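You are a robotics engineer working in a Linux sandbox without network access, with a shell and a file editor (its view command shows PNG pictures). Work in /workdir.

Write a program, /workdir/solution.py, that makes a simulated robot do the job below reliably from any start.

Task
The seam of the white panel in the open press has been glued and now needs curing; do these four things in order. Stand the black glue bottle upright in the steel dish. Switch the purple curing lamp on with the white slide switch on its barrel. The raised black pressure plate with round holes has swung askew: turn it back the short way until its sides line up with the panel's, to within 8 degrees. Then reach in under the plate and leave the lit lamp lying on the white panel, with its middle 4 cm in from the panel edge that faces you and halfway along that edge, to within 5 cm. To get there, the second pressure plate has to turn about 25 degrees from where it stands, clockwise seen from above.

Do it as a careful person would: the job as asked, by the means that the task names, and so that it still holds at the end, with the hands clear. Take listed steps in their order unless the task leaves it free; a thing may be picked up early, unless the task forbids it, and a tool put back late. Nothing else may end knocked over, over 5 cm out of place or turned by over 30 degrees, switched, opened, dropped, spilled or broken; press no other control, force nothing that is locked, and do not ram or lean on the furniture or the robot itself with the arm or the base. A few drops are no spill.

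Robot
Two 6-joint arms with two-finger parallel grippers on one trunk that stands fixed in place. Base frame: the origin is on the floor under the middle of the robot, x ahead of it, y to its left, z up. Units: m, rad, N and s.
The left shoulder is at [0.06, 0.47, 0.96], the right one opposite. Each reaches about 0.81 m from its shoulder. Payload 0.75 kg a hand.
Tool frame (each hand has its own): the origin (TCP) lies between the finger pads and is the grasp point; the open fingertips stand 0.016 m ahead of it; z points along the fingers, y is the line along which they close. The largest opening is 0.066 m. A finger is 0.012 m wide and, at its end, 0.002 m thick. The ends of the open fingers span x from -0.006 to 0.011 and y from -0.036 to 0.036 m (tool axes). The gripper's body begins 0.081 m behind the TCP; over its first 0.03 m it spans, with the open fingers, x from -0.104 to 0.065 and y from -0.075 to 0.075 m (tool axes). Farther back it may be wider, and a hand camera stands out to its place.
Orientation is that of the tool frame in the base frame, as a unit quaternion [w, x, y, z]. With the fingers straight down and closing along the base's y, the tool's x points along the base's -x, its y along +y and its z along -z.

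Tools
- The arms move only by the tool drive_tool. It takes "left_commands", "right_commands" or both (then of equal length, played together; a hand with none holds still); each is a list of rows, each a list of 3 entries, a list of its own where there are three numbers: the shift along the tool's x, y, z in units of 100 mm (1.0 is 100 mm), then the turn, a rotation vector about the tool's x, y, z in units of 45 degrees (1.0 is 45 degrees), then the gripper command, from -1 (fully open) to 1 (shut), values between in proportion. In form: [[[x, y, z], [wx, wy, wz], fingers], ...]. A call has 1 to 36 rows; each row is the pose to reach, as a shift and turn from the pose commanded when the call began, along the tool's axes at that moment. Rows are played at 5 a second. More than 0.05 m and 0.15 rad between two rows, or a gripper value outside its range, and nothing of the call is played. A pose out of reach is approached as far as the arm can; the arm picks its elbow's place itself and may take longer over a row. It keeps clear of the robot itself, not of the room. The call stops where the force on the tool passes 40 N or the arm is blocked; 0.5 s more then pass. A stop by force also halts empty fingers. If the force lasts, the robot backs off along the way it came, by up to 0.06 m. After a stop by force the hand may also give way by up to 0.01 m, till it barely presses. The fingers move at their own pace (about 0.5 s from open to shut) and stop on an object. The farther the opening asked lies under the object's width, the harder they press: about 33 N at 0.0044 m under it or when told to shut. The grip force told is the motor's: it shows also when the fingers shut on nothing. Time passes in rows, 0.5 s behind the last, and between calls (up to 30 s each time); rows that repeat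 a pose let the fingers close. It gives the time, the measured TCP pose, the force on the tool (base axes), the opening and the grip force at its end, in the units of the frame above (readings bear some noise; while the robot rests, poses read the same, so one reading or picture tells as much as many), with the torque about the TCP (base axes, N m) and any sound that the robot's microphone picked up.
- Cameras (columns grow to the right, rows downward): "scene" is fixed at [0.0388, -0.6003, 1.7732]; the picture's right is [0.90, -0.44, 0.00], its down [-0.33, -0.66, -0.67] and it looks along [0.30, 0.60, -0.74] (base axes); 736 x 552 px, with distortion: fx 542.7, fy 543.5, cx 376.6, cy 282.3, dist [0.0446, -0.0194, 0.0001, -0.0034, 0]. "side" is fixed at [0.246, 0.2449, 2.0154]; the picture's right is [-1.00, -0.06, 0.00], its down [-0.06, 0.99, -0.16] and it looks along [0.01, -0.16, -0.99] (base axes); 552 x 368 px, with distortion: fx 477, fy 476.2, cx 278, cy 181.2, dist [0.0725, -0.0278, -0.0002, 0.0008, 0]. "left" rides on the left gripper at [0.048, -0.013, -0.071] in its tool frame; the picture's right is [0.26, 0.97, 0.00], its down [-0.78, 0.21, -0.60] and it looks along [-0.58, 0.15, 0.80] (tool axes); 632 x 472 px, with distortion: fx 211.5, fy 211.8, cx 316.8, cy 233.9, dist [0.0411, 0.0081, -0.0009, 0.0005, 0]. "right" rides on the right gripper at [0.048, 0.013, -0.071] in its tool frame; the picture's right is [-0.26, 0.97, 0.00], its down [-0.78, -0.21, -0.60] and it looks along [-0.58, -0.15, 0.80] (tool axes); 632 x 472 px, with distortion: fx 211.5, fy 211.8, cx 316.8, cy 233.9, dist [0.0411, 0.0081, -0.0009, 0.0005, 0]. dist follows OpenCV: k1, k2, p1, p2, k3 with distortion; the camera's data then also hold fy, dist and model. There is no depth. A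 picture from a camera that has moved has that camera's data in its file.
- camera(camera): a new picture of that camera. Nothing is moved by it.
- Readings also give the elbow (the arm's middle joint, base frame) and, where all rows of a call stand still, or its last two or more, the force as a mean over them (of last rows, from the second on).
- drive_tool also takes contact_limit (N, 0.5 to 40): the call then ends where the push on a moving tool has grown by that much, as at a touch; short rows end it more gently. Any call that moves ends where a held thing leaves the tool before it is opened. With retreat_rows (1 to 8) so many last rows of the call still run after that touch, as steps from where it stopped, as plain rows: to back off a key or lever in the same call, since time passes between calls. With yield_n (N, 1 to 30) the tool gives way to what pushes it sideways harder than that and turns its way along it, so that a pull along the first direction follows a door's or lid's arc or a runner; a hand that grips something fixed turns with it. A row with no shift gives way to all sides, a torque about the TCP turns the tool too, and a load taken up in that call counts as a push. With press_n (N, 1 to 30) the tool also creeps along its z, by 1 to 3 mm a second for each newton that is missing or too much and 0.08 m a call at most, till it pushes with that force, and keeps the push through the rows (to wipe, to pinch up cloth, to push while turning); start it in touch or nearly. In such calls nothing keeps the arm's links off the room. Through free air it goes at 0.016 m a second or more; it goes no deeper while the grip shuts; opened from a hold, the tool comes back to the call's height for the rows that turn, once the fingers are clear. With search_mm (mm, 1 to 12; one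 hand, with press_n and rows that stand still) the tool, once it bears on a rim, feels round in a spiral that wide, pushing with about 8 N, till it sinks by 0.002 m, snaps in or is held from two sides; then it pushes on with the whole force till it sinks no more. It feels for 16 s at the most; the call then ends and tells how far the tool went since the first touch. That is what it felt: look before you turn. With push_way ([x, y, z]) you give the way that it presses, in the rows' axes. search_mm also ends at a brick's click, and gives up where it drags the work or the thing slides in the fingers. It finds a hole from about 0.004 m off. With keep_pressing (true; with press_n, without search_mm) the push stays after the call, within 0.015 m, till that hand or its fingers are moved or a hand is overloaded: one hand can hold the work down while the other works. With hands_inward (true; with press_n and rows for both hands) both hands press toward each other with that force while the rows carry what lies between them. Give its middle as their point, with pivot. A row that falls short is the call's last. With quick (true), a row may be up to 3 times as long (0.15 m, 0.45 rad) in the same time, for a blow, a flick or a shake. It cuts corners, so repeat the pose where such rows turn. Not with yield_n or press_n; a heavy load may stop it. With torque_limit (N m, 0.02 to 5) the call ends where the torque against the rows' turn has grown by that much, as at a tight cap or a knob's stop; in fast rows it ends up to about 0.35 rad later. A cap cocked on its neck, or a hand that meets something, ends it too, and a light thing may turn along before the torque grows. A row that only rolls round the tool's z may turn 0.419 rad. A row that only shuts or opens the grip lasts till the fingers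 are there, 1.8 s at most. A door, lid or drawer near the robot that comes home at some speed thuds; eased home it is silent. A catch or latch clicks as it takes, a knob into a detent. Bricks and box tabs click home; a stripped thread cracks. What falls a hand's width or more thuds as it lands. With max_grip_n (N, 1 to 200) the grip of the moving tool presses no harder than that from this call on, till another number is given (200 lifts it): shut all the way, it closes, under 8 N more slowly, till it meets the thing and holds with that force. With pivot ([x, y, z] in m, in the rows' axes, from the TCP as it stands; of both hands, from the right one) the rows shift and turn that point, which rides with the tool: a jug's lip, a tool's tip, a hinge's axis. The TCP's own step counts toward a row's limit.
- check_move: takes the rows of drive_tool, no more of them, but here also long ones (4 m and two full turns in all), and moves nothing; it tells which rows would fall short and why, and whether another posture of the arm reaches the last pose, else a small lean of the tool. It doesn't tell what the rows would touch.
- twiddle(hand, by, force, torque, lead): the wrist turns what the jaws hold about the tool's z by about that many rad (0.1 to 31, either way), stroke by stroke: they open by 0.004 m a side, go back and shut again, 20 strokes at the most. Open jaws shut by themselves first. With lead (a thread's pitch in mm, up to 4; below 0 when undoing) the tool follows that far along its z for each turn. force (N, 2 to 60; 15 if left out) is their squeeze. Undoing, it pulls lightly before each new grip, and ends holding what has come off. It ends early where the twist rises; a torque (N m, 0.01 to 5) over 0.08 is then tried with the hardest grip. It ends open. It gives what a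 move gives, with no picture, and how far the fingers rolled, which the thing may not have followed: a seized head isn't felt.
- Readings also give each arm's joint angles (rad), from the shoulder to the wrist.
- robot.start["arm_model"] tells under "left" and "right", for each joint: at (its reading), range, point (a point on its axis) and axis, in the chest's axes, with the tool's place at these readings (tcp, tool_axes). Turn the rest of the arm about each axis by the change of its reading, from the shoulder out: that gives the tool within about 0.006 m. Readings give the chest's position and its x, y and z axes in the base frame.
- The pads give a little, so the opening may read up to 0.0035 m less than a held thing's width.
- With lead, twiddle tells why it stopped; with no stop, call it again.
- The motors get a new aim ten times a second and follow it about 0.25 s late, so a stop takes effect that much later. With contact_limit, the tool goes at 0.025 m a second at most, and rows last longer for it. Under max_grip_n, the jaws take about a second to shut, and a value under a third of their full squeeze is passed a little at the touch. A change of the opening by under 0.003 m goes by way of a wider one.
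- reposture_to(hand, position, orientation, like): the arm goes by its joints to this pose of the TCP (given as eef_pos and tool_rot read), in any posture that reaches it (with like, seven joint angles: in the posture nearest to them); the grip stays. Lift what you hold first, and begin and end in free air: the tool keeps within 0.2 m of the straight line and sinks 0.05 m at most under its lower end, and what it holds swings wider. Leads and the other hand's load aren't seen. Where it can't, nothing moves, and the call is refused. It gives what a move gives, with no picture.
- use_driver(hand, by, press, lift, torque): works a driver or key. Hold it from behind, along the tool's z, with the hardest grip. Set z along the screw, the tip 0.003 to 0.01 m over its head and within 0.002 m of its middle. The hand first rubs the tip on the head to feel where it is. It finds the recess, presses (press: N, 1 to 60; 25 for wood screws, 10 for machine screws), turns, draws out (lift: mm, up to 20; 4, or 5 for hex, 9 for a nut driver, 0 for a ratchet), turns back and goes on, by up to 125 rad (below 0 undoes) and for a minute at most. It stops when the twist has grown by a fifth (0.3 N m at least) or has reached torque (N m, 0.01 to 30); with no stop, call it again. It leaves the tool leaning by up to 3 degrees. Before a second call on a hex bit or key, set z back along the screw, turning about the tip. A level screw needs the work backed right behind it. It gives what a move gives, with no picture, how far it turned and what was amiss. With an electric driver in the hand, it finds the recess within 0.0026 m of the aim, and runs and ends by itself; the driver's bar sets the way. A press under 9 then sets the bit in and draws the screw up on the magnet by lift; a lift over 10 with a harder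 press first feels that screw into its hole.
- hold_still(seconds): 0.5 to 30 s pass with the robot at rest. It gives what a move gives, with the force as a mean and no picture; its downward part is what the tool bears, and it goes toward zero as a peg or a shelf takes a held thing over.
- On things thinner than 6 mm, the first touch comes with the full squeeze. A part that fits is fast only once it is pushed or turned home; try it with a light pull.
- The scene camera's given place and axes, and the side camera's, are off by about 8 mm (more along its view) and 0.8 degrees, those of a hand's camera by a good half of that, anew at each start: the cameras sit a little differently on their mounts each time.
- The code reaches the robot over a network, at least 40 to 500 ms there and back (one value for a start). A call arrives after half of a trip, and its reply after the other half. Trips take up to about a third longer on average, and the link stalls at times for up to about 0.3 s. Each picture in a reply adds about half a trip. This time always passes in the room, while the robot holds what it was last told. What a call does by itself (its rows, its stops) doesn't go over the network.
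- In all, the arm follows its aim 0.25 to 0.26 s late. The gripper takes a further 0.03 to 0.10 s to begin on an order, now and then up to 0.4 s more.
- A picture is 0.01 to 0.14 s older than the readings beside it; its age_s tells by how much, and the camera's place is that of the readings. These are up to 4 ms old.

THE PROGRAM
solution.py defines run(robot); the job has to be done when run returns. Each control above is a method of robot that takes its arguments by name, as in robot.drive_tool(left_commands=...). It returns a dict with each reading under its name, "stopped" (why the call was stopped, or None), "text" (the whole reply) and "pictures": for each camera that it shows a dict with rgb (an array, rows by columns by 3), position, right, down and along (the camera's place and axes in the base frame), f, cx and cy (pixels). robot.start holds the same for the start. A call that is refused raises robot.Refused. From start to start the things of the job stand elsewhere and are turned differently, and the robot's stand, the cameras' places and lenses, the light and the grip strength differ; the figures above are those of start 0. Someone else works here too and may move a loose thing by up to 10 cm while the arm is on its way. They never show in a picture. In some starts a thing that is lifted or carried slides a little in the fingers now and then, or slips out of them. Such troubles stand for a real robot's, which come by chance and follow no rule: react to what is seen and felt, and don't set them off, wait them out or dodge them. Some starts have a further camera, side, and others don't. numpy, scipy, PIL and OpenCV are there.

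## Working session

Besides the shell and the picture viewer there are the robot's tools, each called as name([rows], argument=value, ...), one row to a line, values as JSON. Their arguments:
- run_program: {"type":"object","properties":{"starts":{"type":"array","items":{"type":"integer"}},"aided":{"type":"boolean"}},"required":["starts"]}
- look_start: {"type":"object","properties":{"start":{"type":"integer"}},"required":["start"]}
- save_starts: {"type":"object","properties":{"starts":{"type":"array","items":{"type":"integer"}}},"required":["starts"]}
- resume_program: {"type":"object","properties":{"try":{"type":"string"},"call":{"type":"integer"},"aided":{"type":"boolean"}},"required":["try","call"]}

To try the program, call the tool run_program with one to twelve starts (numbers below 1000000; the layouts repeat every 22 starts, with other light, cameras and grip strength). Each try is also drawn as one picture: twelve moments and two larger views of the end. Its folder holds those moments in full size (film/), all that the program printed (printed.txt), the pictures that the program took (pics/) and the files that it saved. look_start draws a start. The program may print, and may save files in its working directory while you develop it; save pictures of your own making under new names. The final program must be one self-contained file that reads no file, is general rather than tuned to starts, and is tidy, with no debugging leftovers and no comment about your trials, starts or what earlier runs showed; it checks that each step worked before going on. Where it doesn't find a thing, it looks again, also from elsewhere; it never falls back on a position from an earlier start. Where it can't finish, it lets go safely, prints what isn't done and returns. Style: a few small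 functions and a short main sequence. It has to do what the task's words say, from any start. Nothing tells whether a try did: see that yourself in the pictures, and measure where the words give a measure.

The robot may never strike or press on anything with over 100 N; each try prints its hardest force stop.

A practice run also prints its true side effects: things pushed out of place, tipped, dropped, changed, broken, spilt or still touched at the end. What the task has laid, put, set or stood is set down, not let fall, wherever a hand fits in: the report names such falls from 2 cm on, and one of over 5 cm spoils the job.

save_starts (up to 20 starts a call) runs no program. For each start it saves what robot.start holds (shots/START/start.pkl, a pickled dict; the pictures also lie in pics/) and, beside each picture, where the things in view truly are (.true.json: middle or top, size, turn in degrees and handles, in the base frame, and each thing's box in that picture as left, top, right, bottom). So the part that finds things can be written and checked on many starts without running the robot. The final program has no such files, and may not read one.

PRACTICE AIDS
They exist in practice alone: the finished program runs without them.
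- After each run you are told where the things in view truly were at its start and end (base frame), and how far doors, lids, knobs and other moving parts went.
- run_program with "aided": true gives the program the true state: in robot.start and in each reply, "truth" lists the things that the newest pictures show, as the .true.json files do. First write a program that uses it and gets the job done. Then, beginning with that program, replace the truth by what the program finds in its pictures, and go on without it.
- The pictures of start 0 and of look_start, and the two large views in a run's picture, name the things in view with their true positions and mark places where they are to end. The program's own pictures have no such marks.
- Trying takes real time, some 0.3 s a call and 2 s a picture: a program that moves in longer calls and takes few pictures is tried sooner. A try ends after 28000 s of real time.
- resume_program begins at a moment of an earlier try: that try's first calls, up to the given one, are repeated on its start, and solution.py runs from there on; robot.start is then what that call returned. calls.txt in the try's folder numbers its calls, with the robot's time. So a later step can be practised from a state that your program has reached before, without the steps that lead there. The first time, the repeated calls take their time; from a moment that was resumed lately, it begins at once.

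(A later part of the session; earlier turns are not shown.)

```bash
cd /workdir; cat dev/p4_kin.py dev/p5_arm.py
```

```text
# ---------------------------------------------------------------- kinematics

SHOULDER, UPPER, FORE, HAND = np.array([0.06, 0.47, 0.96]), np.array([0.05955, 0.0, 0.3]), 0.3, 0.2
TOOL_AXES = pose(turn=(0, np.pi / 2, 0))
LOWEST, HIGHEST = np.array([-2.6, -1.8, 0.55, -3.03, 0.1, -3.03]), np.array([2.6, 1.2, 2.95, 3.03, 2.17, 3.03])
HOME = np.array([-0.5, -0.45, 1.7, 0.0, 1.75, 0.0])


def spin(axis, angles):
    """Poses that turn about a coordinate axis."""
    i, j = (axis + 1) % 3, (axis + 2) % 3
    result = np.tile(np.eye(4), np.shape(angles) + (1, 1))
    result[..., i, i] = result[..., j, j] = np.cos(angles)
    result[..., j, i], result[..., i, j] = np.sin(angles), -np.sin(angles)
    return result


def aim(point, yaw, pitch, roll=0.0):
    """Tool poses from the fingers' heading, their dip below the horizontal and their roll."""
    result = spin(2, yaw) @ spin(1, pitch) @ spin(0, roll) @ TOOL_AXES
    result = result + np.zeros(np.shape(point)[:-1] + (4, 4))
    result[..., :3, 3] = point
    return result


def links(joints):
    """Poses of upper arm, forearm and tool in the shoulder's frame."""
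    waist, shoulder, elbow, twist, wrist, roll = np.moveaxis(joints, -1, 0)
    upper = spin(2, waist) @ spin(1, shoulder)
    fore = upper @ pose(UPPER) @ spin(1, elbow - np.pi / 2)
    return upper, fore, fore @ pose((FORE, 0, 0)) @ spin(0, twist) @ spin(1, wrist) @ spin(0, roll) @ pose((HAND, 0, 0)) @ TOOL_AXES


def solve(tool):
    """Joints for tool poses in the shoulder's frame; NaN where out of reach."""
    x, y, z = np.moveaxis(tool[..., :3, 3] - HAND * tool[..., :3, 2], -1, 0)
    waist, out, length = np.arctan2(y, x), np.hypot(x, y), np.linalg.norm(UPPER)
    span = np.hypot(out, z)
    cosine = (length ** 2 + span ** 2 - FORE ** 2) / (2 * length * span)
    lean = np.arctan2(out, z) - np.arccos(np.where(cosine < 1, cosine, np.nan))
    dip = np.arctan2(length * np.cos(lean) - z, out - length * np.sin(lean))
    shoulder = lean - np.arctan2(UPPER[0], UPPER[2])
    rest = spin(1, -dip) @ spin(2, -waist) @ tool @ TOOL_AXES.T
    return np.stack([waist, shoulder, dip - shoulder + np.pi / 2, np.arctan2(rest[..., 1, 0], -rest[..., 2, 0]),
                     np.arccos(rest[..., 0, 0].clip(-1, 1)), np.arctan2(rest[..., 0, 1], rest[..., 0, 2])], -1)


def hand_parts(opening):
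    return [(FINGER, pose((0, opening / 2, 0))), (OTHER_FINGER, pose((0, -opening / 2, 0))), (PALM, np.eye(4)), (LENS, np.eye(4))]


# ---------------------------------------------------------------- the arms

OPEN, AMPLE, WIDTHS = 0.066, 0.03, {BOTTLE: 0.045, LAMP: 0.024}
RANDOM, JOINT_SCALE = np.random.default_rng(0), np.array([0.25, 0.3, 0.25, 0.4, 0.3, 0.4])
FRICTION = np.array([0.002, 0.011, 0.007, 0.003, 0.004, 0.004])
ERROR_SPREAD = np.diag([0.03, 0.025, 0.025, 0.06, 0.03, 0.035, 0.014, 0.014]) ** 2
DRIFT_SPREAD = ERROR_SPREAD * [1, 1, 1, 1, 1, 1, 0, 0]
MOUNT_SPREAD = np.diag([0.004, 0.004, 0.008, 0.005, 0.005, 0.005]) ** 2


class Setback(Exception):
    """A step did not go as planned and has to be looked at again."""


class NoWay(Setback):
    """No clear move was found; nothing has moved."""


def gap(points, scene):
    """Least distance from each set of points to a list of (body, pose)."""
    flat = points.reshape(-1, 3)
    distances = [SOLID.get(body, body).distance(apply(inv(frame), flat), AMPLE) for body, frame in scene]
    return np.min(distances, 0).reshape(points.shape[:2]).min(1)


def seen_from(camera, scene):
    to_camera = inv(camera)
    return [(body, to_camera @ frame) for body, frame in scene]


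def raised(frames, height):
    return pose(height * UP) @ frames


def backed(tools, distance):
    return tools @ pose((0, 0, -distance))


def shortest_way(nodes, passable):
    """Waypoints from the first node to the second: a chain of short passable legs, then straightened. None if none."""
    costs, checked = cdist(nodes / JOINT_SCALE, nodes / JOINT_SCALE) ** 2 + 0.02, set()
    for _ in range(150):
        after, way = dijkstra(costs, indices=1, return_predecessors=True)[1], [0]
        while after[way[-1]] >= 0:
            way.append(after[way[-1]])
        if way[-1] != 1:
            return None
        legs = set(zip(way, way[1:])) - checked
        blocked = [(a, b) for a, b in legs if not passable(nodes[a], nodes[b])]
        checked |= legs - set(blocked)
        for a, b in blocked:
            costs[a, b] = costs[b, a] = np.inf
        if not blocked:
            result = [way.pop(0)]
            while way:
                way = way[next((k for k in range(len(way) - 1, 0, -1) if passable(nodes[result[-1]], nodes[way[k]])), 0):]
                result.append(way.pop(0))
            return list(nodes[result])


class Arm:
    """One arm. Its poses are true ones in the press's frame; `places` maps each known body to its pose there.

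    `errors` holds what the joint readings are off by, then the shift of the robot's base from where it was thought to be.
    """

    def __init__(self, robot, name, places):
        self.robot, self.name, self.places, self.side = robot, name, places, 1 if name == "left" else -1
        self.errors, self.spread, self.calibrated = np.zeros(8), ERROR_SPREAD, False
        self.fingers, self.held, self.other, self.trail = OPEN, None, None, np.zeros((0, 6))
        self.read(robot.start)
        self.command, self.slack, self.friction = self.reading, np.zeros(6), FRICTION
        self.mount = self.calibrated_mount(View(robot.start["pictures"][name]))

    def read(self, reply):
        mirror = -self.side
        self.reading = np.delete(reply[self.name + "_joint angles"], 2) * [mirror, 1, 1, mirror, 1, mirror]
        self.opening, self.load = reply[self.name + "_opening"], reply[self.name + "_contact_force"][2]

    def base(self, errors):
        return flat_pose(*errors[6:8]) @ self.places[STAND]

    @property
    def shoulder(self):
        return self.base(self.errors) @ pose(SHOULDER * [1, self.side, 1])

    @property
    def joints(self):
        return self.reading + self.errors[:6]

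    def tool(self, joints=None):
        return self.shoulder @ links(self.joints if joints is None else joints)[2]

    def reach(self, tools):
        return solve(inv(self.shoulder) @ tools)

    def bodies(self):
        upper, fore, tool = self.shoulder @ np.array(links(self.joints))
        on_tool = hand_parts(self.opening) + ([self.held] if self.held else [])
        return [(body, tool @ frame) for body, frame in on_tool] + [(FOREARM, fore), (UPPER_ARM, upper)]

    def calibrated_mount(self, view):
        """The hand camera's pose on the tool, corrected by where it shows the fingers."""
        stated, fingers = inv(self.tool()) @ self.places[STAND] @ view.pose, hand_parts(self.opening)[:2]

        def layout(x):
            return seen_from(stated @ small_pose(x), fingers)

        return stated @ small_pose(search_fit(view, layout, 2, np.zeros(6), MOUNT_SPREAD)[0])

    def look(self):
        """Take a picture, and correct the arm's errors by where it shows the press and the robot's stand."""
        view = View(self.robot.camera(camera=self.name)["pictures"][self.name])
        near = seen_from(self.mount, hand_parts(self.opening)[:2] + ([self.held] if self.held else []))
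        rest = [item for item in self.places.items() if item[0] not in (PRESS, STAND, PLATE)] + self.other.bodies()

        def layout(x):
            camera = self.base(x) @ pose(SHOULDER * [1, self.side, 1]) @ links(self.reading + x[:6])[2] @ self.mount
            fixed = [(PRESS, np.eye(4)), (STAND, self.base(x)), (PLATE, self.places[PLATE] @ spin(2, x[8]))]
            return seen_from(camera, fixed + rest) + near

        prior = np.r_[self.errors, 0]
        best = search_fit(view, layout, 3, prior, block_diag(self.spread, 0.03 ** 2), 60 if self.calibrated else 200)
        if best[3] < 0.65:
            bolder = search_fit(view, layout, 3, prior, block_diag(self.spread + 0.3 * DRIFT_SPREAD, 0.06 ** 2))
            best = bolder if bolder[3] > max(best[3] + 0.1, 0.58) else best
        x, spread, found, share = best
        before = self.tool()
        if found > 30 and share > 0.52 if self.calibrated else found > 80 and share > 0.58:
            self.errors, self.spread, self.calibrated = x[:8], spread[:8, :8] + 0.002 * DRIFT_SPREAD, True
        view.pose, view.hiders = self.tool() @ self.mount, self.bodies()[:2] + self.other.bodies()
        debug("look", self, view, before, found, share)
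        return view

    def clearance(self, joints, opening=None, held=None, touching=(), floor=None):
        """Free space around the arm in each posture; being near a joint's limit counts as being near a body.

        Fingers and the held thing may meet the bodies in `touching`, and a support at height `floor`.
        """
        frames, held = np.array(links(joints)), held or self.held
        wrist_out = np.linalg.norm(frames[2, :, :2, 3] - HAND * frames[2, :, :2, 2], axis=1)
        result = np.minimum(0.1 * np.minimum(joints - LOWEST, HIGHEST - joints).min(1), wrist_out - 0.1)
        result = np.where(result > 0, result, -1.0)
        grasping = hand_parts(self.opening if opening is None else opening)[:2] + ([held] if held else [])
        tips = np.vstack([apply(frame, body.skin) for body, frame in grasping])
        scene = [item for item in self.places.items() if not held or item[0] is not held[0]] + self.other.bodies()
        valid = np.flatnonzero(result > 0)
        for some in (valid[first:first + 200] for first in range(0, len(valid), 200)):
            upper, fore, tool = self.shoulder @ frames[:, some]
            soft = apply(tool, tips)
            if held:
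                result[some] = np.minimum(result[some], (tool @ held[1])[:, 0, 3] - TABLE_EDGE - 0.005)
            if floor is not None:
                soft[..., 2][(soft[..., 2] > floor - 0.008) & (soft[..., 2] < floor + AMPLE)] = floor + AMPLE
            hard = np.hstack([apply(tool, PALM.skin), apply(tool, LENS.skin), apply(fore, FOREARM.skin), apply(upper, UPPER_ARM.skin)])
            result[some] = np.min([result[some], gap(hard, scene), gap(soft, [item for item in scene if item[0] not in touching])], 0)
        return result

    def room(self, *tools, **contact):
        """The least clearance over several arrays of tool poses that are passed in turn."""
        joints = self.reach(np.array(tools))
        steady = (abs(np.diff(joints, axis=0)) < 0.8).all((0, 2))
        return np.where(steady, np.min([self.clearance(some, **contact) for some in joints], 0), -1.0)

    def drive(self, commands):
        """Play commanded postures as rows."""
        steps = inv(links(self.command)[2]) @ links(np.array(commands))[2]
        grip = 1 - 2 * self.fingers / OPEN
        rows = [[(10 * six[:3]).tolist(), (six[3:] * 4 / np.pi).tolist(), grip] for six in map(pose_vector, steps)]
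        try:
            reply = self.robot.drive_tool(**{self.name + "_commands": rows})
        except self.robot.Refused as refusal:
            raise Setback(f"a move of the {self.name} arm was refused: {refusal}")
        self.read(reply)
        self.other.read(reply)
        self.command = commands[-1]
        if reply["stopped"]:
            self.command, self.slack = self.reading, np.zeros(6)
            raise Setback(f"the {self.name} arm was stopped: {reply['stopped']}")

    def follow(self, path, pace):
        """Move through postures, each joint's command leading by the friction that holds it back."""
        lead, commands = self.command - self.joints - self.friction * self.slack, [self.command]
        for before, after in zip([self.joints, *path], path):
            self.slack = np.clip(self.slack + (after - before) / 0.001, -1, 1)
            commands.append(after + lead + self.friction * self.slack)
        tools = links(np.array(commands))[2]
        turns = Rotation.from_matrix(np.swapaxes(tools[:-1, :3, :3], 1, 2) @ tools[1:, :3, :3]).magnitude()
        shifts = np.linalg.norm(np.diff(tools[:, :3, 3], axis=0), axis=1)
        lengths = np.max([shifts, 0.3 * turns, 0.3 * abs(np.diff(commands, axis=0)).max(1)], 0)
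        self.spread = self.spread + 0.02 * min(lengths.sum(), 1) * DRIFT_SPREAD
        along = np.r_[0, np.cumsum(lengths / pace)]
        marks = np.linspace(0, along[-1], int(along[-1]) + 2)[1:]
        rows = np.transpose([np.interp(marks, along, joint) for joint in np.transpose(commands)])
        for first in range(0, len(rows), 24):
            self.drive(rows[first:first + 24])

    def glide(self, tool, pace=0.012):
        """Move the tool along a straight line."""
        start = self.tool()
        shift, turn = np.split(pose_vector(inv(start) @ tool), 2)
        path = self.reach(np.array([start @ pose(shift * part, turn * part) for part in np.linspace(0.1, 1, 10)]))
        if not (abs(np.diff(np.vstack([self.joints, path]), axis=0)) < 0.3).all():
            raise Setback(f"the {self.name} arm cannot follow a straight line there")
        self.follow(path, pace)

    def miss(self, tool):
        """How far the tool is from a pose, a turn counting by its effect a hand's length away."""
        return np.linalg.norm(pose_vector(inv(self.tool()) @ tool) * [1, 1, 1, 0.1, 0.1, 0.1])

    def settle(self, tool, tolerance=0.002):
        """Glide to a pose in free air and work off what is left of the way, learning the joints' friction."""
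        for count in range(5):
            if self.miss(tool) < tolerance:
                break
            slack, start = self.slack, self.joints
            self.glide(tool)
            turned_back = (slack * self.slack < -0.9) & ((self.joints - start) * self.slack > 0.001)
            short = (self.reach(tool) - self.joints) * self.slack
            self.friction = np.clip(self.friction + 0.35 * turned_back * short, 0.3 * FRICTION, 1.6 * FRICTION)
        debug("settle", self, tool, count)

    def press_down(self, tool, force, beyond):
        """Creep down through a pose until the tool stalls and bears a force beyond the joints' friction.

        Gives the last command before the touch, or None if there was no touch.
        """
        friction, free, stalls = 6.0, self.command, 0
        while (height := (self.tool() - tool)[2, 3]) > -beyond:
            self.glide(raised(tool, height - 0.004))
            if height - (self.tool() - tool)[2, 3] > 0.002 and self.load < friction + force:
                friction, free, stalls = np.clip(self.load, 4, 9), self.command, 0
            else:
                stalls += 1
            if stalls and self.load > friction + force or stalls > 7:
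                debug("down", self, tool[:3, 3], self.load / 1000)
                return free

    def inch(self, way, distance):
        """Work along a straight line in short steps, against whatever holds the tool back."""
        start = self.tool()
        for _ in range(8):
            covered = (self.tool() - start)[:3, 3] @ way
            if covered < distance - 0.001:
                self.glide(pose(way * min(covered + 0.005, distance)) @ start)

    def grip(self, opening):
        if opening != self.fingers:
            self.fingers = opening
            self.drive([self.command] * 4)

    def has_hold_of(self, body):
        return abs(self.opening - WIDTHS[body]) < 0.007

    def waypoints(self, start, goal, count):
        """Random postures between two others: half scattered in the joints, half in the tool's place and heading."""
        def between(step, scatter, groups):
            shares = RANDOM.uniform(-0.3, 1.3, (count, 3)).clip(0, 1)[:, groups]
            return shares * step + RANDOM.normal(size=shares.shape) * scatter * RANDOM.uniform(0.1, 1.5, (count, 1))

        first, last = self.tool(start), self.tool(goal)
        step = np.r_[(last - first)[:3, 3], pose_vector(last @ inv(first))[3:]]
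        steps, tools = between(step, [0.05, 0.06, 0.03, 0.08, 0.08, 0.4], [0, 0, 1, 2, 2, 2]), np.tile(first, (count, 1, 1))
        tools[:, :3, :3] = Rotation.from_rotvec(steps[:, 3:]).as_matrix() @ first[:3, :3]
        tools[:, :3, 3] += steps[:, :3]
        return RANDOM.permutation(np.vstack([self.reach(tools), start + between(goal - start, JOINT_SCALE, [0] * 6)]))

    def route(self, start, goal, **contact):
        """Postures along a clear way between two others, as roomy as can be found; a held bottle stays about upright."""
        ends, held = np.array([start, goal]), contact.get("held") or self.held
        end_tools, end_room = self.tool(ends), self.clearance(ends, **contact)[:, None]
        axis = held[1][:3, 2] if held and held[0] is BOTTLE else np.zeros(3)

        def clear(joints, margin):
            tools = self.tool(joints)
            away = np.nan_to_num(np.linalg.norm(tools[:, :3, 3] - end_tools[:, None, :3, 3], axis=2))
            needed = np.minimum(margin, (np.maximum(end_room, -0.03) - 0.003 + 5 * margin * away).min(0))
            return (self.clearance(joints, **contact) > needed) & (tools[:, 2, :3] @ axis > min(end_tools[:, 2, :3] @ axis) - 0.06)

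        def line(a, b, margin):
            return np.linspace(a, b, int(abs((b - a) / JOINT_SCALE).max() / max(margin, 0.008) / 8) + 3)

        for margin, count in ((0.022, 0), (0.022, 400), (0.014, 600), (0.008, 1000), (0.003, 1000)):
            nodes = np.vstack([self.trail, self.waypoints(start, goal, count)]) if count else ends[:0]
            nodes = np.vstack([ends, nodes[clear(nodes, margin)][:500] if count else nodes])
            way = shortest_way(nodes, lambda a, b: clear(line(a, b, margin)[1:-1], margin).all())
            if way:
                debug("route", self, margin, way)
                self.trail = np.vstack(way + [self.trail])[:60]
                return np.vstack([line(a, b, 0.01) for a, b in zip(way, way[1:])])
        raise NoWay(f"no free way for the {self.name} arm")

    def go(self, goal, share=1.0, **contact):
        """Move toward a posture by a clear way, slowly where it is narrow."""
        way = self.route(self.joints, goal, **contact)
        way = way[:int(share * len(way))]
        self.follow(way, np.clip(self.clearance(way, **contact), 0.01, 0.02 if self.held else 0.03))

    def park(self):
        home = HOME * [self.side, 1, 1, 1, 1, 1]
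        if abs(self.joints - home).max() > 0.15:
            self.go(home)
```

```bash
cd /workdir; cat dev/p6_find.py
```

```text
# ---------------------------------------------------------------- finding things

PLATE_ASKEW, CONVINCING = np.radians(25), 28


def choices(*values):
    """Every combination of the values, one array for each list."""
    return np.array(list(itertools.product(*values)), float).T


def fit_press(view, hiders, skew):
    """Search a picture for the press: quality of the fit, pose in the base frame, turn of the plate.

    `skew` is the angle by which the camera's stated axes are likely to be off.
    """
    still = seen_from(view.pose, [item for item in hiders if item[0] is not LENS])
    spread = np.diag([0.025, 0.025, 0.015, 0.04, 0.006, 0.006, 0.009, skew, skew, skew]) ** 2

    def layout(x):
        base = small_pose(x[4:]) @ inv(view.pose)
        press = base @ flat_pose(x[0], x[1], 0, x[2])
        return [(PRESS, press), (PLATE, press @ spin(2, x[3])), (STAND, base)] + still

    tried, fits = [], []
    for ahead, left in choices(np.arange(0.45, 0.72, 0.065), np.arange(-0.33, 0.3, 0.065)).T:
        anchor = np.r_[ahead, left, 0, PLATE_ASKEW, np.zeros(6)]
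        step, score = rough_fit(Match(view, layout, 2, anchor), spread, 8)
        tried.append((score, anchor + step))
    for _, x in sorted(tried, key=lambda item: -item[0])[:4]:
        prior = np.r_[x[:2], 0, PLATE_ASKEW, np.zeros(6)]
        x, left_open, _, _ = fine_fit(view, layout, 2, x, prior, spread, (10, 8, 6, 4))
        x += rough_fit(Match(view, layout, 3, x), left_open)[0]
        x, _, found, share = fine_fit(view, layout, 3, x, prior, spread)
        fits.append((found * (share - 0.4), flat_pose(x[0], x[1], 0, x[2]), x[3]))
    return max(fits, key=lambda fit: fit[0])


def locate(view, body, frame, leeway, scene, inner=np.eye(4)):
    """Fit a body that sits at `inner` in a frame whose likely error along and about its axes is `leeway`.

    Gives the body's pose and the evidence for it: outline points on edges less those that miss.
    """
    start, others = inv(view.pose) @ frame, seen_from(view.pose, scene)

    def layout(x):
        return [(body, start @ small_pose(x) @ inner)] + others

    x, _, found, share = search_fit(view, layout, 1, np.zeros(6), np.diag(leeway) ** 2, 25)
    return frame @ small_pose(x) @ inner, found * (2 - 1 / max(share, 0.1))


def shades(view, image, body, frame, scene):
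    """The median of an image over each part of a body in a view; NaN for the parts it does not show."""
    scene = seen_from(view.pose, [(body, frame)] + scene)
    pixels = view.pixels(apply(scene[0][1], body.skin))
    corners = np.clip([pixels.min(0), pixels.max(0)], 0, np.subtract(view.size, 1))
    pixels = np.random.default_rng(0).uniform(*corners, (2000, 2))
    label, values = first_hits(scene, view.rays(pixels))[2], sample(image, pixels[None])[0]
    return [np.median(values[label == part]) if (label == part).sum() > 8 else np.nan for part in range(len(body.parts))]


def flat_poses(xs, ys, height, yaws):
    x, y, yaw = choices(xs, ys, yaws)
    frames = spin(2, yaw)
    frames[:, :3, 3] = np.c_[x, y, np.full(len(x), height)]
    return frames


def headings(count):
    return np.arange(count) * 2 * np.pi / count


def table_lattice(pitch, turns):
    frames = flat_poses(np.arange(-0.27, 0.12, pitch), np.arange(-0.4, 0.44, pitch), TABLE_Z, headings(turns))
    return frames[PRESS.distance(frames[:, :3, 3] + 0.04 * UP, AMPLE) > 0.01]


def levelled(frame, height):
    return flat_pose(frame[0, 3], frame[1, 3], height, yaw_of(frame))


def find_dish(view, scene, last, _):
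    """The dish's pose from a vote of fine edges along its rim and floor circles, or None."""
    x, y = np.mgrid[-0.36:0.2:0.002, -0.48:0.52:0.002]
    ring = np.add.outer(np.arange(-44, 45), 1j * np.arange(-44, 45)) * 0.002
    detail, votes, shown = view.grey - cv2.GaussianBlur(view.grey, (0, 0), 3), 0, 0
    for radius, height in ((0.073, DISH_RIM), (0.063, DISH_FLOOR)):
        points = apply(inv(view.pose), np.dstack([x, y, np.full(x.shape, TABLE_Z + height)]))
        coarse = points[2::4, 2::4]
        free = first_hits(seen_from(view.pose, scene), coarse.reshape(-1, 3))[0].reshape(coarse.shape[:2]) > 1
        free = cv2.resize(cv2.erode(np.float32(free & view.shows(view.pixels(coarse))), None), x.shape[::-1])
        top = sample(detail, view.pixels(points))
        slope = (cv2.Sobel(top, -1, 0, 1) + 1j * cv2.Sobel(top, -1, 1, 0)) / 8
        weight = np.exp(-((abs(ring) - radius) / 0.002) ** 2)
        weight /= weight.sum()
        votes += fftconvolve(free * slope ** 2 / (abs(slope) ** 2 + 1e-4), weight * np.exp(-2j * np.angle(ring)), "same").real
        shown += fftconvolve(free, weight / 2, "same")
    votes *= ((x > -0.28) & (abs(y - 0.01) < 0.43)) / np.sqrt(np.maximum(shown, 0.2))
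    best = np.argmax(votes)
    frame = flat_pose(x.flat[best], y.flat[best], TABLE_Z)
    debug("dish", votes.flat[best], frame[:2, 3], shown.flat[best])
    return frame if votes.flat[best] > (0.56 if as_before(frame, last) else 0.68) else None


def as_before(frame, last):
    return last is not None and np.linalg.norm((frame - last)[:3, 3]) < 0.015


def tipped(x, z, slope):
    """The pose of a bottle that rests on its foot's edge at (x, 0, z), its axis rising along x at a slope."""
    return pose((x, 0, z), (0, np.pi / 2 - slope, 0)) @ pose((-0.023, 0, 0))


def bottle_searches(scene):
    """Lattices of spots with the way the bottle may rest at them: standing or lying, in the dish or on the table."""
    standing, fallen = [(table_lattice(0.04, 1), np.eye(4))], [(table_lattice(0.04, 12), tipped(-0.06, 0, 0))]
    if DISH in dict(scene):
        spots = dict(scene)[DISH] @ spin(2, headings(16))
        standing.append((spots[::4], pose((0.02, 0, DISH_FLOOR))))
        leaning = [tipped(x, DISH_FLOOR, slope) for x, slope in ((-0.06, 0), (-0.035, 0.22), (-0.005, 0.38), (0.022, 0.56), (0.04, 0.78))]
        fallen += [(spots, inner) for inner in leaning]
    return standing, fallen


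def bottle_guesses(view, scene, searches):
    """The poses from some lattices at which the bottle's outline best lies on the picture's edges."""
    others, tried = seen_from(view.pose, scene), []
    for frames, inner in searches:
        middles = apply(inv(view.pose) @ frames @ inner, 0.06 * UP)[:, 0]
        for frame in frames[view.shows(view.pixels(middles), -20) & (first_hits(others, middles)[0] > 0.9)]:
            start = inv(view.pose) @ frame
            match = Match(view, lambda x: [(BOTTLE, start @ flat_pose(x[0], x[1], 0, x[2]) @ inner)] + others, 1, np.zeros(3))
            step, score = rough_fit(match, np.diag([0.018, 0.018, 0.12]) ** 2, 4)
            tried.append((score / (min(len(match.pixels), 200) + 30), frame @ flat_pose(step[0], step[1], 0, step[2]) @ inner))
    return [frame for _, frame in sorted(tried, key=lambda item: -item[0])[:7]]


def unspun(bottle):
    """A bottle's pose without its turn about its own axis."""
    foot, axis = bottle[:3, 3], bottle[:3, 2]
    return pose(foot) if axis[2] > 0.97 else flat_pose(*foot, np.arctan2(axis[1], axis[0])) @ spin(1, np.arccos(axis[2]))


def find_bottle(view, scene, last, widely):
    """The bottle's pose, near where it last was or else anywhere on the table, or None."""
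    def best_of(guesses):
        fits = [(None, CONVINCING)]
        for guess in guesses:
            centre, leeway = pose(apply(guess, 0.06 * UP)[0]), (0.007, 0.007, 0.003, 0.02, 0.02, 0.02)
            if guess[2, 2] < 0.97:
                leeway = (0.007, 0.007, 0.004, 0.06, 0.06, 0.09)
            frame, evidence = locate(view, BOTTLE, centre, leeway, scene, inv(centre) @ guess)
            foot, _, shoulder, _, cap = shades(view, view.grey, BOTTLE, frame, scene)
            if shoulder < 0.65 and (foot < 0.72 if np.isnan(cap) else cap > shoulder + 0.12):
                fits.append((unspun(frame), evidence + 8 * as_before(frame, last)))
        debug("bottle", len(guesses), sorted(round(fit[1]) for fit in fits[1:])[::-1])
        return max(fits, key=lambda fit: fit[1])[0]

    found = None if last is None else best_of([last])
    for searches in bottle_searches(scene) if widely else []:
        if found is None:
            found = best_of(bottle_guesses(view, scene, searches))
    return found


def purple_share(view, frames):
    """How much of the lamp's barrel would show purple at each pose, less the purple beyond its ends."""
    along = np.r_[np.linspace(-0.07, 0.035, 12), -0.095, 0.06]
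    points = apply(inv(view.pose) @ frames, np.c_[along, 0 * along, 0 * along + 0.013])
    return sample(view.purple, view.pixels(points)) @ np.r_[np.full(12, 1 / 12), -0.15, -0.15]


def switch_slide(view, lamp, scene):
    """How far the switch is slid, from 0 to 1, by where white shows on the purple barrel; NaN if the view does not tell."""
    ends = [seen_from(view.pose, [(SWITCH, lamp @ flat_pose(SWITCH_OFF + slide, 0)), (LAMP, lamp)] + scene) for slide in (0, SWITCH_TRAVEL)]
    corners = view.pixels(np.vstack([apply(end[0][1], SWITCH.skin) for end in ends]))
    pixels = np.random.default_rng(0).uniform(corners.min(0), corners.max(0), (1500, 2))
    off, on = (first_hits(end, view.rays(pixels))[2] for end in ends)
    telling = (np.minimum(off, on) == 0) & (np.maximum(off, on) == 100) & view.shows(pixels)
    if telling.mean() * np.ptp(corners, axis=0).prod() < 100:
        return np.nan
    return ((sample(view.purple, pixels[None])[0] < 0.5) == (on == 0))[telling].mean()


def find_lamp(view, scene, last, widely):
    """The lamp's pose, near where it last was or else anywhere on the table or the panel, or None."""
    def best_of(guesses):
        fits = []
        for guess in guesses:
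            for end in (np.eye(4), flat_pose(-0.0365, 0, 0, np.pi)):
                frame, evidence = locate(view, LAMP, guess @ end, (0.008, 0.008, 0.004, 0.015, 0.015, 0.08), scene)
                if shades(view, view.purple, LAMP, frame, scene)[0] > 0.5:
                    fits.append((levelled(frame, frame[2, 3]), evidence + 16 * as_before(frame, last)))
        debug("lamp", sorted(round(fit[1]) for fit in fits)[::-1])
        frame, evidence = max(fits, key=lambda fit: fit[1], default=(None, 0))
        rivals = [rival + 12 for other, rival in fits if other[:3, 0] @ frame[:3, 0] < 0]
        return frame if evidence > max(rivals + [CONVINCING]) else None

    found = None if last is None else best_of([levelled(last, PANEL_Z if last[2, 3] > 0.9 else TABLE_Z)])
    across_panel = np.arange(-0.14, 0.14, 0.012)
    for frames in (table_lattice(0.012, 30), flat_poses(across_panel, across_panel, PANEL_Z, headings(30))) if widely else []:
        if found is None:
            shares = np.concatenate([purple_share(view, some) for some in np.array_split(frames, 4)])
            found = best_of([frames[index] for index in np.argsort(-shares)[:4] if shares[index] > 0.4])
    return found


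def find_plate(view, scene, last, _):
    """The pressure plate's pose, or None."""
    frame, evidence = locate(view, PLATE, last, (0.0015, 0.0015, 0.0015, 0.003, 0.003, 0.12), scene)
    debug("plate", evidence, frame)
    return spin(2, yaw_of(frame)) if evidence > 40 else None
```

```bash
cd /workdir; head -c 20000 dev/p7_task.py
```

```text
# ---------------------------------------------------------------- looking around

FINDERS = {LAMP: find_lamp, DISH: find_dish, BOTTLE: find_bottle, PLATE: find_plate}
MIDDLES = {LAMP: (0, 0, 0.02), BOTTLE: (0, 0, 0.06), DISH: (0, 0, 0.04), PLATE: (-PLATE_HALF, 0, PLATE_Z)}
TABLE_SPOTS = {"left": [(-0.15, 0.27), (-0.17, 0.1), (-0.02, 0.27), (-0.18, -0.05)],
               "right": [(-0.17, -0.06), (-0.2, -0.22), (-0.17, 0.1), (-0.17, 0.25)]}


class Places(dict):
    """The pose of each known body in the press's frame, and whether the lamp has been seen switched on."""

    lit = False


def middle(body, places):
    return apply(places[body], np.array(MIDDLES[body]))[0]


def around_it(body, view, places):
    return [item for item in places.items() if item[0] is not body] + view.hiders


def in_sight(view, point, scene):
    point = apply(inv(view.pose), point)
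    return np.linalg.norm(point) < 0.35 and view.shows(view.pixels(point), 20)[0] and first_hits(seen_from(view.pose, scene), point)[0][0] > 0.9


def follow_hold(arm, view):
    """Bring the pose of the held thing in the hand up to date."""
    body, inner = arm.held
    if not arm.has_hold_of(body):
        raise Setback("the thing has slipped from its grip")
    scene = around_it(body, view, arm.places)
    steady, slid = (locate(view, body, arm.tool(), (0.005, 0.001, 0.005, 0.02, turn, 0.02), scene, inner) for turn in (0.04, 0.2))
    frame, evidence = slid if slid[1] > steady[1] + 10 else steady
    debug("hand", [steady[1], slid[1]], pose_vector(inv(arm.tool()) @ frame @ inv(inner)) * [1000, 1000, 1000, 57, 57, 57])
    if evidence > CONVINCING:
        arm.held = (body, inv(arm.tool()) @ frame)
    view.hiders.append((body, arm.tool() @ arm.held[1]))


def observe(arm, *wanted):
    """Look with a hand camera and bring the places and the hold up to date. The view's `seen` lists the bodies found."""
    view, places = arm.look(), arm.places
    view.seen, in_hand = [], [hand.held[0] for hand in (arm, arm.other) if hand.held]
    if arm.held:
        follow_hold(arm, view)
    for body, find in FINDERS.items():
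        if arm.calibrated and body not in in_hand:
            scene = around_it(body, view, places)
            widely = body in wanted or body not in places or in_sight(view, middle(body, places), scene)
            frame = find(view, scene, places.get(body), widely)
            if frame is not None:
                debug("seen", body, frame, places)
                places[body] = frame
                view.seen.append(body)
    view.slide = switch_slide(view, places[LAMP], around_it(LAMP, view, places)) if LAMP in view.seen else np.nan
    places.lit = places.lit and not view.slide < 0.6
    return view


def viewpoint(arm, target, distance, avoid=()):
    """A posture from which the hand camera shows a point well, away from earlier camera positions."""
    yaw, pitch, roll, scale = choices(np.radians(range(-100, 101, 20)), np.radians(range(5, 96, 15)), [0, np.pi], [0.85, 1, 1.25])
    tools = aim(np.zeros(3), yaw, pitch, roll)
    sight = apply(arm.mount, unit(np.array([0, -0.45, 1])) * distance * scale[:, None])
    tools[:, :3, 3] = target - np.einsum("nij,nj->ni", tools[:, :3, :3], sight)
    eyes, joints = (tools @ arm.mount)[:, :3, 3], arm.reach(tools)
    hiders = [(body, arm.places[body]) for body in (PRESS, PLATE)] + arm.other.bodies()
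    probes = target + 0.05 * np.r_[np.eye(3), -np.eye(3)[:2]] + 0.005 * UP
    shown = np.mean([first_hits(seen_from(pose(probe), hiders), eyes - probe)[0] > 1 for probe in probes], 0)
    worth = 3 * shown - 2 * abs(unit(eyes - target)[:, 2] - 0.7) - 0.1 * abs(joints - arm.joints).sum(1)
    for eye in avoid:
        worth -= 2 * np.exp(-(np.linalg.norm(eyes - eye, axis=1) / 0.1) ** 2)
    room = arm.clearance(joints)
    if room.max() < 0.025:
        raise NoWay(f"the {arm.name} hand has no place to look from")
    return joints[np.argmax(np.where(room >= 0.025, worth, -np.inf))]


def scan(arm, *wanted):
    """Look with one hand from one place after another until each wanted body has been seen afresh; gives those not seen."""
    missing, eyes = set(wanted), []
    spots = [np.r_[spot, TABLE_Z + 0.03] for spot in TABLE_SPOTS[arm.name]]
    arm.grip(OPEN)
    for count in range(len(spots) + 2):
        known = [middle(body, arm.places) for body in wanted if body in missing and body in arm.places]
        try:
            arm.go(viewpoint(arm, known[0] if known and count < 2 else spots[count % len(spots)], 0.24, eyes))
        except NoWay:
            continue
        view = observe(arm, *missing)
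        eyes.append(view.pose[:3, 3])
        missing -= set(view.seen)
        if not missing:
            break
    return missing


def survey(arm, *wanted):
    """See the wanted bodies afresh, with one hand's camera or else the other's."""
    for hand in (arm, arm.other):
        hand.other.park()
        wanted = scan(hand, *wanted)
        if not wanted:
            return
    raise Setback("a thing is nowhere to be seen")


def nearest_arm(arms, body):
    places = arms[0].places
    if body not in places:
        return arms[body is LAMP]
    return min(arms, key=lambda arm: np.linalg.norm(arm.shoulder[:2, 3] - places[body][:2, 3]))


# ---------------------------------------------------------------- picking up and putting down


class Grips:
    """Ways to take a body: tool poses in its frame before and after the fingers have aligned it, and their drawbacks."""

    def __init__(self, body, before, after, costs, opening, standoff):
        self.body, self.before, self.after, self.costs = body, before, after, costs
        self.opening, self.standoff = opening, standoff


class Goals:
    """Poses at which a body may be put, their drawbacks, the height to come down from, and what it may stand in."""

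    def __init__(self, frames, costs, hover, touching=()):
        self.frames, self.costs, self.hover, self.touching = frames, costs, hover, list(touching)


def bottle_grips():
    height, yaw, pitch, roll, short = choices([0.06, 0.074], np.radians(range(0, 360, 10)), np.radians([8, 14, 20, 26, 32, 40, 48]), [0, np.pi], [0, 0.006])
    tools = aim(height[:, None] * UP, yaw, pitch, roll)
    tools[:, :3, 3] -= short[:, None] * tools[:, :3, 2]
    return Grips(BOTTLE, tools, tools, 0.6 * short + 0.005 * abs(pitch - 0.5), OPEN, 0.06)


def lamp_grips(spots, pitches, ends):
    along, pitch, end, roll, lean, skew = choices(spots, np.radians(pitches), ends, [0, np.pi], [-0.22, 0, 0.22], [-0.25, 0, 0.25])
    points = np.c_[along, 0 * along, 0.004 + 0.016 * np.sin(pitch) + 0.006 * np.cos(pitch)]
    after, before = aim(points, end, pitch, roll), spin(2, skew) @ spin(0, lean) @ aim(np.zeros(3), end, pitch, roll)
    before[:, :3, 3] = points + 0.012 * abs(lean)[:, None] * UP
    return Grips(LAMP, before, after, 0.04 * abs(lean) + 0.02 * abs(skew) + 0.006 * (along > 0.04), 0.048, 0.045)


def pick_room(arm, grips, frame):
    """The room that each grip leaves on the way in; fingertips close to the support count as little room."""
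    tools, floor = frame @ grips.before, apply(frame, grips.body.skin)[:, 2].min()
    contact = dict(opening=grips.opening, touching=[grips.body], floor=floor)
    tips = apply(tools, box((-0.0017, 0.0079), (-grips.opening / 2, grips.opening / 2), [0.016]))[..., 2].min(1)
    return np.min([arm.room(tools, backed(tools, grips.standoff / 2), **contact),
                   arm.room(backed(tools, grips.standoff), **contact) + 0.004, 8 * (tips - floor) + 0.005], 0)


def put_room(arm, grips, hold, goals):
    tools = goals.frames @ hold
    contact = dict(opening=grips.opening, held=(grips.body, inv(hold)), touching=goals.touching, floor=goals.frames[:, 2, 3].min())
    return np.minimum(arm.room(tools, raised(tools, goals.hover), **contact), arm.room(backed(tools, grips.standoff), **contact))


def best_goal(arm, grips, hold, goals, start, needed):
    """The worth and the pose of the roomiest goal that the wrist comes to from a tool pose without winding round."""
    room = put_room(arm, grips, hold, goals)
    winding = abs(arm.reach(goals.frames @ hold) - arm.reach(start)).max(1)
    worth = np.where((room > needed) & ((winding < 2.6) | (grips.body is LAMP)), room - goals.costs - 0.002 * winding, -np.inf)
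    return worth.max(), goals.frames[np.argmax(worth)]


def plan_move(arms, grips, goals, needed):
    """The arm and the grip's index that bring a body to one of the goals with most room, or None."""
    frame, options = arms[0].places[grips.body], []
    for arm in arms:
        room = pick_room(arm, grips, frame)
        order = [index for index in np.argsort(grips.costs - room) if room[index] > needed]
        for index in order[:20] + order[20::1 + len(order) // 30]:
            worth, goal = best_goal(arm, grips, grips.after[index], goals, frame @ grips.after[index], needed)
            if worth > -np.inf:
                options.append((min(room[index], worth + 0.005) + 0.3 * worth - grips.costs[index], arm, index, goal))
    for worth, arm, index, goal in sorted(options, key=lambda option: -option[0])[:8]:
        hold = grips.after[index]
        try:
            ends = arm.reach(np.array([raised(frame @ grips.before[index], 0.008), raised(goal @ hold, goals.hover)]))
            arm.route(*ends, opening=WIDTHS[grips.body], held=(grips.body, inv(hold)), floor=TABLE_Z)
            debug("plan", arm, worth, frame @ grips.before[index], goal)
            return arm, index
        except Setback:
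            continue
    return None


def approach(arm, body, pose_on_body, opening, standoff):
    """Bring the tool to a standoff from its pose on a body, and see on the way that the body is still where it was."""
    arm.other.park()
    planned = arm.places[body]
    arm.grip(opening)
    for share in (0.65, 1):
        arm.go(arm.reach(standoff(planned @ pose_on_body)), share)
        view = observe(arm, body)
        if np.linalg.norm(pose_vector(inv(planned) @ arm.places[body]) * [1, 1, 1, 0.08, 0.08, 0.08]) > 0.02:
            raise Setback("the thing has been moved")
    if body not in view.seen:
        raise Setback("the thing is not in front of the hand")
    return view


def pick_up(arm, grips, index):
    body, places = grips.body, arm.places
    approach(arm, body, grips.before[index], grips.opening, lambda tool: backed(tool, grips.standoff))
    tool = places[body] @ grips.before[index]
    arm.settle(backed(tool, grips.standoff / 2), 0.003)
    arm.settle(tool)
    arm.grip(0)
    debug("grip", arm)
    if not arm.has_hold_of(body):
        raise Setback("the fingers missed")
    arm.held = (body, inv(grips.after[index]))
    del places[body]
    arm.glide(raised(arm.tool(), 0.008))


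def still_there(witness, bodies):
    """Whether a free hand's camera finds the bodies where they were."""
    before = dict(witness.places)
    if bodies and scan(witness, *bodies):
        raise Setback("the place to put the thing is not to be seen")
    witness.park()
    return all(as_before(witness.places[body], before[body]) for body in bodies)


def touch_down(arm, tool, hover):
    """Lower the held body by feel from above a tool pose; says whether it rests level at about that pose."""
    arm.settle(raised(tool, hover), 0.004)
    eased = arm.press_down(tool, 5, 0.02)
    if eased is not None and arm.tool()[2, 3] < tool[2, 3] + 0.012:
        arm.drive([eased])
        observe(arm)
        if (arm.tool() @ arm.held[1])[2, 2] > 0.985:
            return True
    arm.glide(raised(tool, hover))
    return False


def put_down(arm, grips, goals_now):
    """Carry the held body to the best of the goals, looking again on the way; set it down and draw back."""
    for _ in range(10):
        observe(arm)
        goals, hold = goals_now(), inv(arm.held[1])
        worth, goal = best_goal(arm, grips, hold, goals, arm.tool(), -0.002)
        if worth == -np.inf:
            raise Setback("there is no room to put the thing down")
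        above = raised(goal @ hold, goals.hover)
        if arm.miss(above) > 0.015:
            arm.go(arm.reach(above), 0.6 if arm.miss(above) > 0.16 else 1, floor=TABLE_Z)
        elif still_there(arm.other, goals.touching) and touch_down(arm, goal @ hold, goals.hover):
            arm.held, arm.places[grips.body] = None, unspun(goal) if grips.body is BOTTLE else goal
            arm.grip(grips.opening)
            arm.glide(backed(arm.tool(), grips.standoff))
            return
    raise Setback("the thing does not get to its place")


def move(arms, grips, goals_now, needed):
    """Take a body to one of the goals if there is a way with the needed room; says whether there was."""
    plan = plan_move(arms, grips, goals_now(), needed)
    if plan:
        pick_up(plan[0], grips, plan[1])
        put_down(plan[0], grips, goals_now)
    return bool(plan)


# ---------------------------------------------------------------- the four steps

LAMP_GOAL = np.array([-PANEL_HALF + 0.04, 0.0])
BOTTLE_GRIPS = bottle_grips()
REAR_GRIPS = lamp_grips([-0.06], [40, 44, 48, 53], [0])
ANY_GRIPS = lamp_grips([-0.062, -0.04, -0.015, 0.01, 0.028, 0.053], [40, 46, 53, 62, 75, 90], [0, np.pi])


def stand_bottle(arms):
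    places = arms[0].places

    def in_dish():
        frames = places[DISH] @ raised(spin(2, headings(30)), DISH_FLOOR)
        return Goals(frames, np.zeros(len(frames)), 0.055, [DISH])

    survey(nearest_arm(arms, BOTTLE), BOTTLE, DISH, *([] if LAMP in places else [LAMP]))
    if move(arms, BOTTLE_GRIPS, in_dish, 0.002):
        survey(nearest_arm(arms, BOTTLE), BOTTLE, DISH)


def bottle_stands(places):
    return (BOTTLE in places and DISH in places and places[BOTTLE][2, 2] > 0.97
            and np.linalg.norm((places[BOTTLE] - places[DISH])[:2, 3]) < 0.045)


def fetch_lamp(arms):
    """Lay the lamp out in the open, turned so that a hand can take it from behind and bring it to the panel."""
    frames = flat_poses([-0.21, -0.23], np.arange(-0.25, 0.21, 0.05), TABLE_Z, np.radians(range(-100, 101, 20)))
    worth = np.full(len(frames), -np.inf)
    for arm, hold in itertools.product(arms, REAR_GRIPS.after[REAR_GRIPS.costs == 0][:6]):
        room = put_room(arm, REAR_GRIPS, hold, Goals(frames, 0, 0.02))
        winding = abs(arm.reach(frames @ hold) - arm.reach(flat_pose(*LAMP_GOAL, PANEL_Z + 0.015) @ hold)).max(1)
        worth = np.fmax(worth, np.where(room > 0.011, room - 0.004 * winding, np.nan))
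    frames, worth = frames[worth > -1], worth[worth > -1]
    costs = 0.02 * np.linalg.norm((frames - arms[0].places[LAMP])[:, :2, 3], axis=1) + 0.7 * (0.02 - worth)
    if not len(frames) or not move(arms, ANY_GRIPS, lambda: Goals(frames, costs, 0.015), 0.002):
        raise Setback("no way to take the lamp")
    survey(nearest_arm(arms, LAMP), LAMP)


def fingertip_poses(point, yaw, pitch, roll, push):
    """Tool poses with the shut fingers' foremost corner in the push direction at a point."""
    tools = aim(point, yaw, pitch, roll)
    corners = box((-0.0017, 0.0079), (-0.003, 0.003), [0.016])
    weights = np.exp((push @ tools[:, :3, :3]) @ corners.T / 0.001)
    tools[:, :3, 3] -= np.einsum("nij,nj->ni", tools[:, :3, :3], weights @ corners / weights.sum(1, keepdims=True))
    return tools


def plan_switch(arms):
    """The arm, and the tool's pose on the lamp, that press on the switch with most room, or None."""
    lamp = arms[0].places[LAMP]
    yaw, pitch, roll = np.radians(choices(range(0, 360, 15), [50, 60, 70, 80], range(0, 360, 30)))
    tools = fingertip_poses((SWITCH_OFF, 0, SWITCH_TOP), yaw, pitch, roll, -UP)
    eyes = (tools @ arms[0].mount)[:, :3, 3]
    costs = 0.015 * (1.4 - pitch) + 0.02 * (1 - unit(eyes)[:, 2])
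    rooms = np.array([np.minimum(arm.room(lamp @ tools, lamp @ flat_pose(0.015, 0) @ tools, opening=0, touching=[LAMP], floor=TABLE_Z),
                                 arm.room(raised(lamp @ tools, 0.035), opening=OPEN, touching=[LAMP])) for arm in arms])
    which, index = np.unravel_index(np.argmax(np.where(rooms > 0.01, rooms - costs, -1)), rooms.shape)
    debug("plan", arms[which], rooms[which, index], lamp @ tools[index], lamp)
    return (arms[which], tools[index]) if rooms[which, index] > 0.01 else None


def stroke_switch(arm, on_switch):
    """Press the shut fingertips on the switch and draw them toward the lamp's tip."""
    tool, way = arm.places[LAMP] @ on_switch, arm.places[LAMP][:3, 0]
    arm.grip(0)
    arm.settle(raised(tool, 0.012))
    if arm.press_down(tool, 13, 0.007) is None:
        raise Setback("the fingers missed the switch")
    arm.inch(way, SWITCH_TRAVEL + 0.005)
    arm.inch(unit(UP + 0.3 * way), 0.005)
    arm.glide(raised(arm.tool(), 0.025))
    arm.grip(OPEN)


def light_lamp(arms):
    survey(nearest_arm(arms, LAMP), LAMP)
    plan = plan_switch(arms)
    if not plan:
        fetch_lamp(arms)
        plan = plan_switch(arms)
    if not plan:
        raise Setback("no way to reach the switch")
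    arm, on_switch = plan
    view = approach(arm, LAMP, on_switch, OPEN, lambda tool: raised(tool, 0.035))
    for _ in range(2):
        debug("switch", view.slide)
        if LAMP in view.seen and not view.slide > 0.8:
            stroke_switch(arm, on_switch)
            view = observe(arm, LAMP)
    debug("switch", view.slide)
    arm.places.lit = view.slide > 0.8


def push_plate(arms, goal):
    """Push the near side of the plate, at the end that stands out, as far as turns it to an angle; gives the arm."""
    places = arms[0].places
    askew = yaw_of(places[PLATE])
    for arm in arms:
        arm.park()
    yaw, pitch, roll = np.radians(choices(range(-30, 31, 10), [0, 10, 20], range(0, 360, 45)))
    tools = fingertip_poses((-PLATE_TOUCH, 0.095 * np.sign(askew), PLATE_Z), yaw, pitch, roll, np.array([1.0, 0, 0]))
    before = places[PLATE] @ flat_pose(-0.035, 0) @ tools
    rooms = np.array([arm.room(before, places[PLATE] @ tools, opening=0, touching=[PLATE]) for arm in arms])
    stretch = np.nan_to_num([np.maximum(1.3 - arm.reach(tools)[:, 2], 0) for arm in arms], nan=10)
    which, index = np.unravel_index(np.argmax(rooms - 0.03 * stretch - 0.01 * abs(yaw) - 0.01 * abs(pitch - 0.2)), rooms.shape)
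    arm, tool = arms[which], tools[index]
    debug("plan", arm, rooms[which][index], tool, np.eye(4))
    arm.grip(0)
    arm.go(arm.reach(before[index]))
    observe(arm)
    arm.settle(places[PLATE] @ flat_pose(-0.01, 0) @ tool)
    for turn in np.r_[np.linspace(askew, goal, 2 + int(abs(askew) / 0.08))[1:], goal, goal]:
        if (spin(2, turn) @ tool - arm.tool())[0, 3] > 0.0015:
            arm.glide(spin(2, turn) @ tool, 0.006)
            debug("push", arm, spin(2, turn) @ tool)
        places[PLATE] = spin(2, turn)
    arm.glide(flat_pose(-0.05, 0) @ arm.tool())
    return arm


def square_plate(arms):
    """Push and look until the plate is square; what one push falls short or goes too far is made up for in the next."""
    places, further = arms[0].places, 0.0
    for _ in range(3):
        askew = yaw_of(places[PLATE])
        survey(push_plate(arms, -further * np.sign(askew)) if abs(askew) > np.radians(3) else nearest_arm(arms, LAMP), PLATE)
        if abs(yaw_of(places[PLATE])) < np.radians(3):
            break
        further = np.clip(further + yaw_of(places[PLATE]) * np.sign(askew), -0.1, 0.1)


def plate_is_square(places):
    return PLATE in places and abs(yaw_of(places[PLATE])) < np.radians(5)


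def lay_lamp(arms):
    places = arms[0].places

    def on_panel():
        frames = flat_poses(LAMP_GOAL[0] + np.array([0, 0.005]), LAMP_GOAL[1:], PANEL_Z, np.radians(range(-40, 41, 10)))
        return Goals(frames, 0.003 * abs(frames[:, 1, 0]) - 0.5 * (frames[:, 0, 3] - LAMP_GOAL[0]), 0.015)

    survey(nearest_arm(arms, LAMP), LAMP)
    if not move(arms, REAR_GRIPS, on_panel, 0.01 if places[LAMP][2, 3] < 0.9 else 0.002):
        fetch_lamp(arms)
        move(arms, REAR_GRIPS, on_panel, 0.002)
    survey(nearest_arm(arms, LAMP), LAMP)


def lamp_lies(places):
    return LAMP 
```

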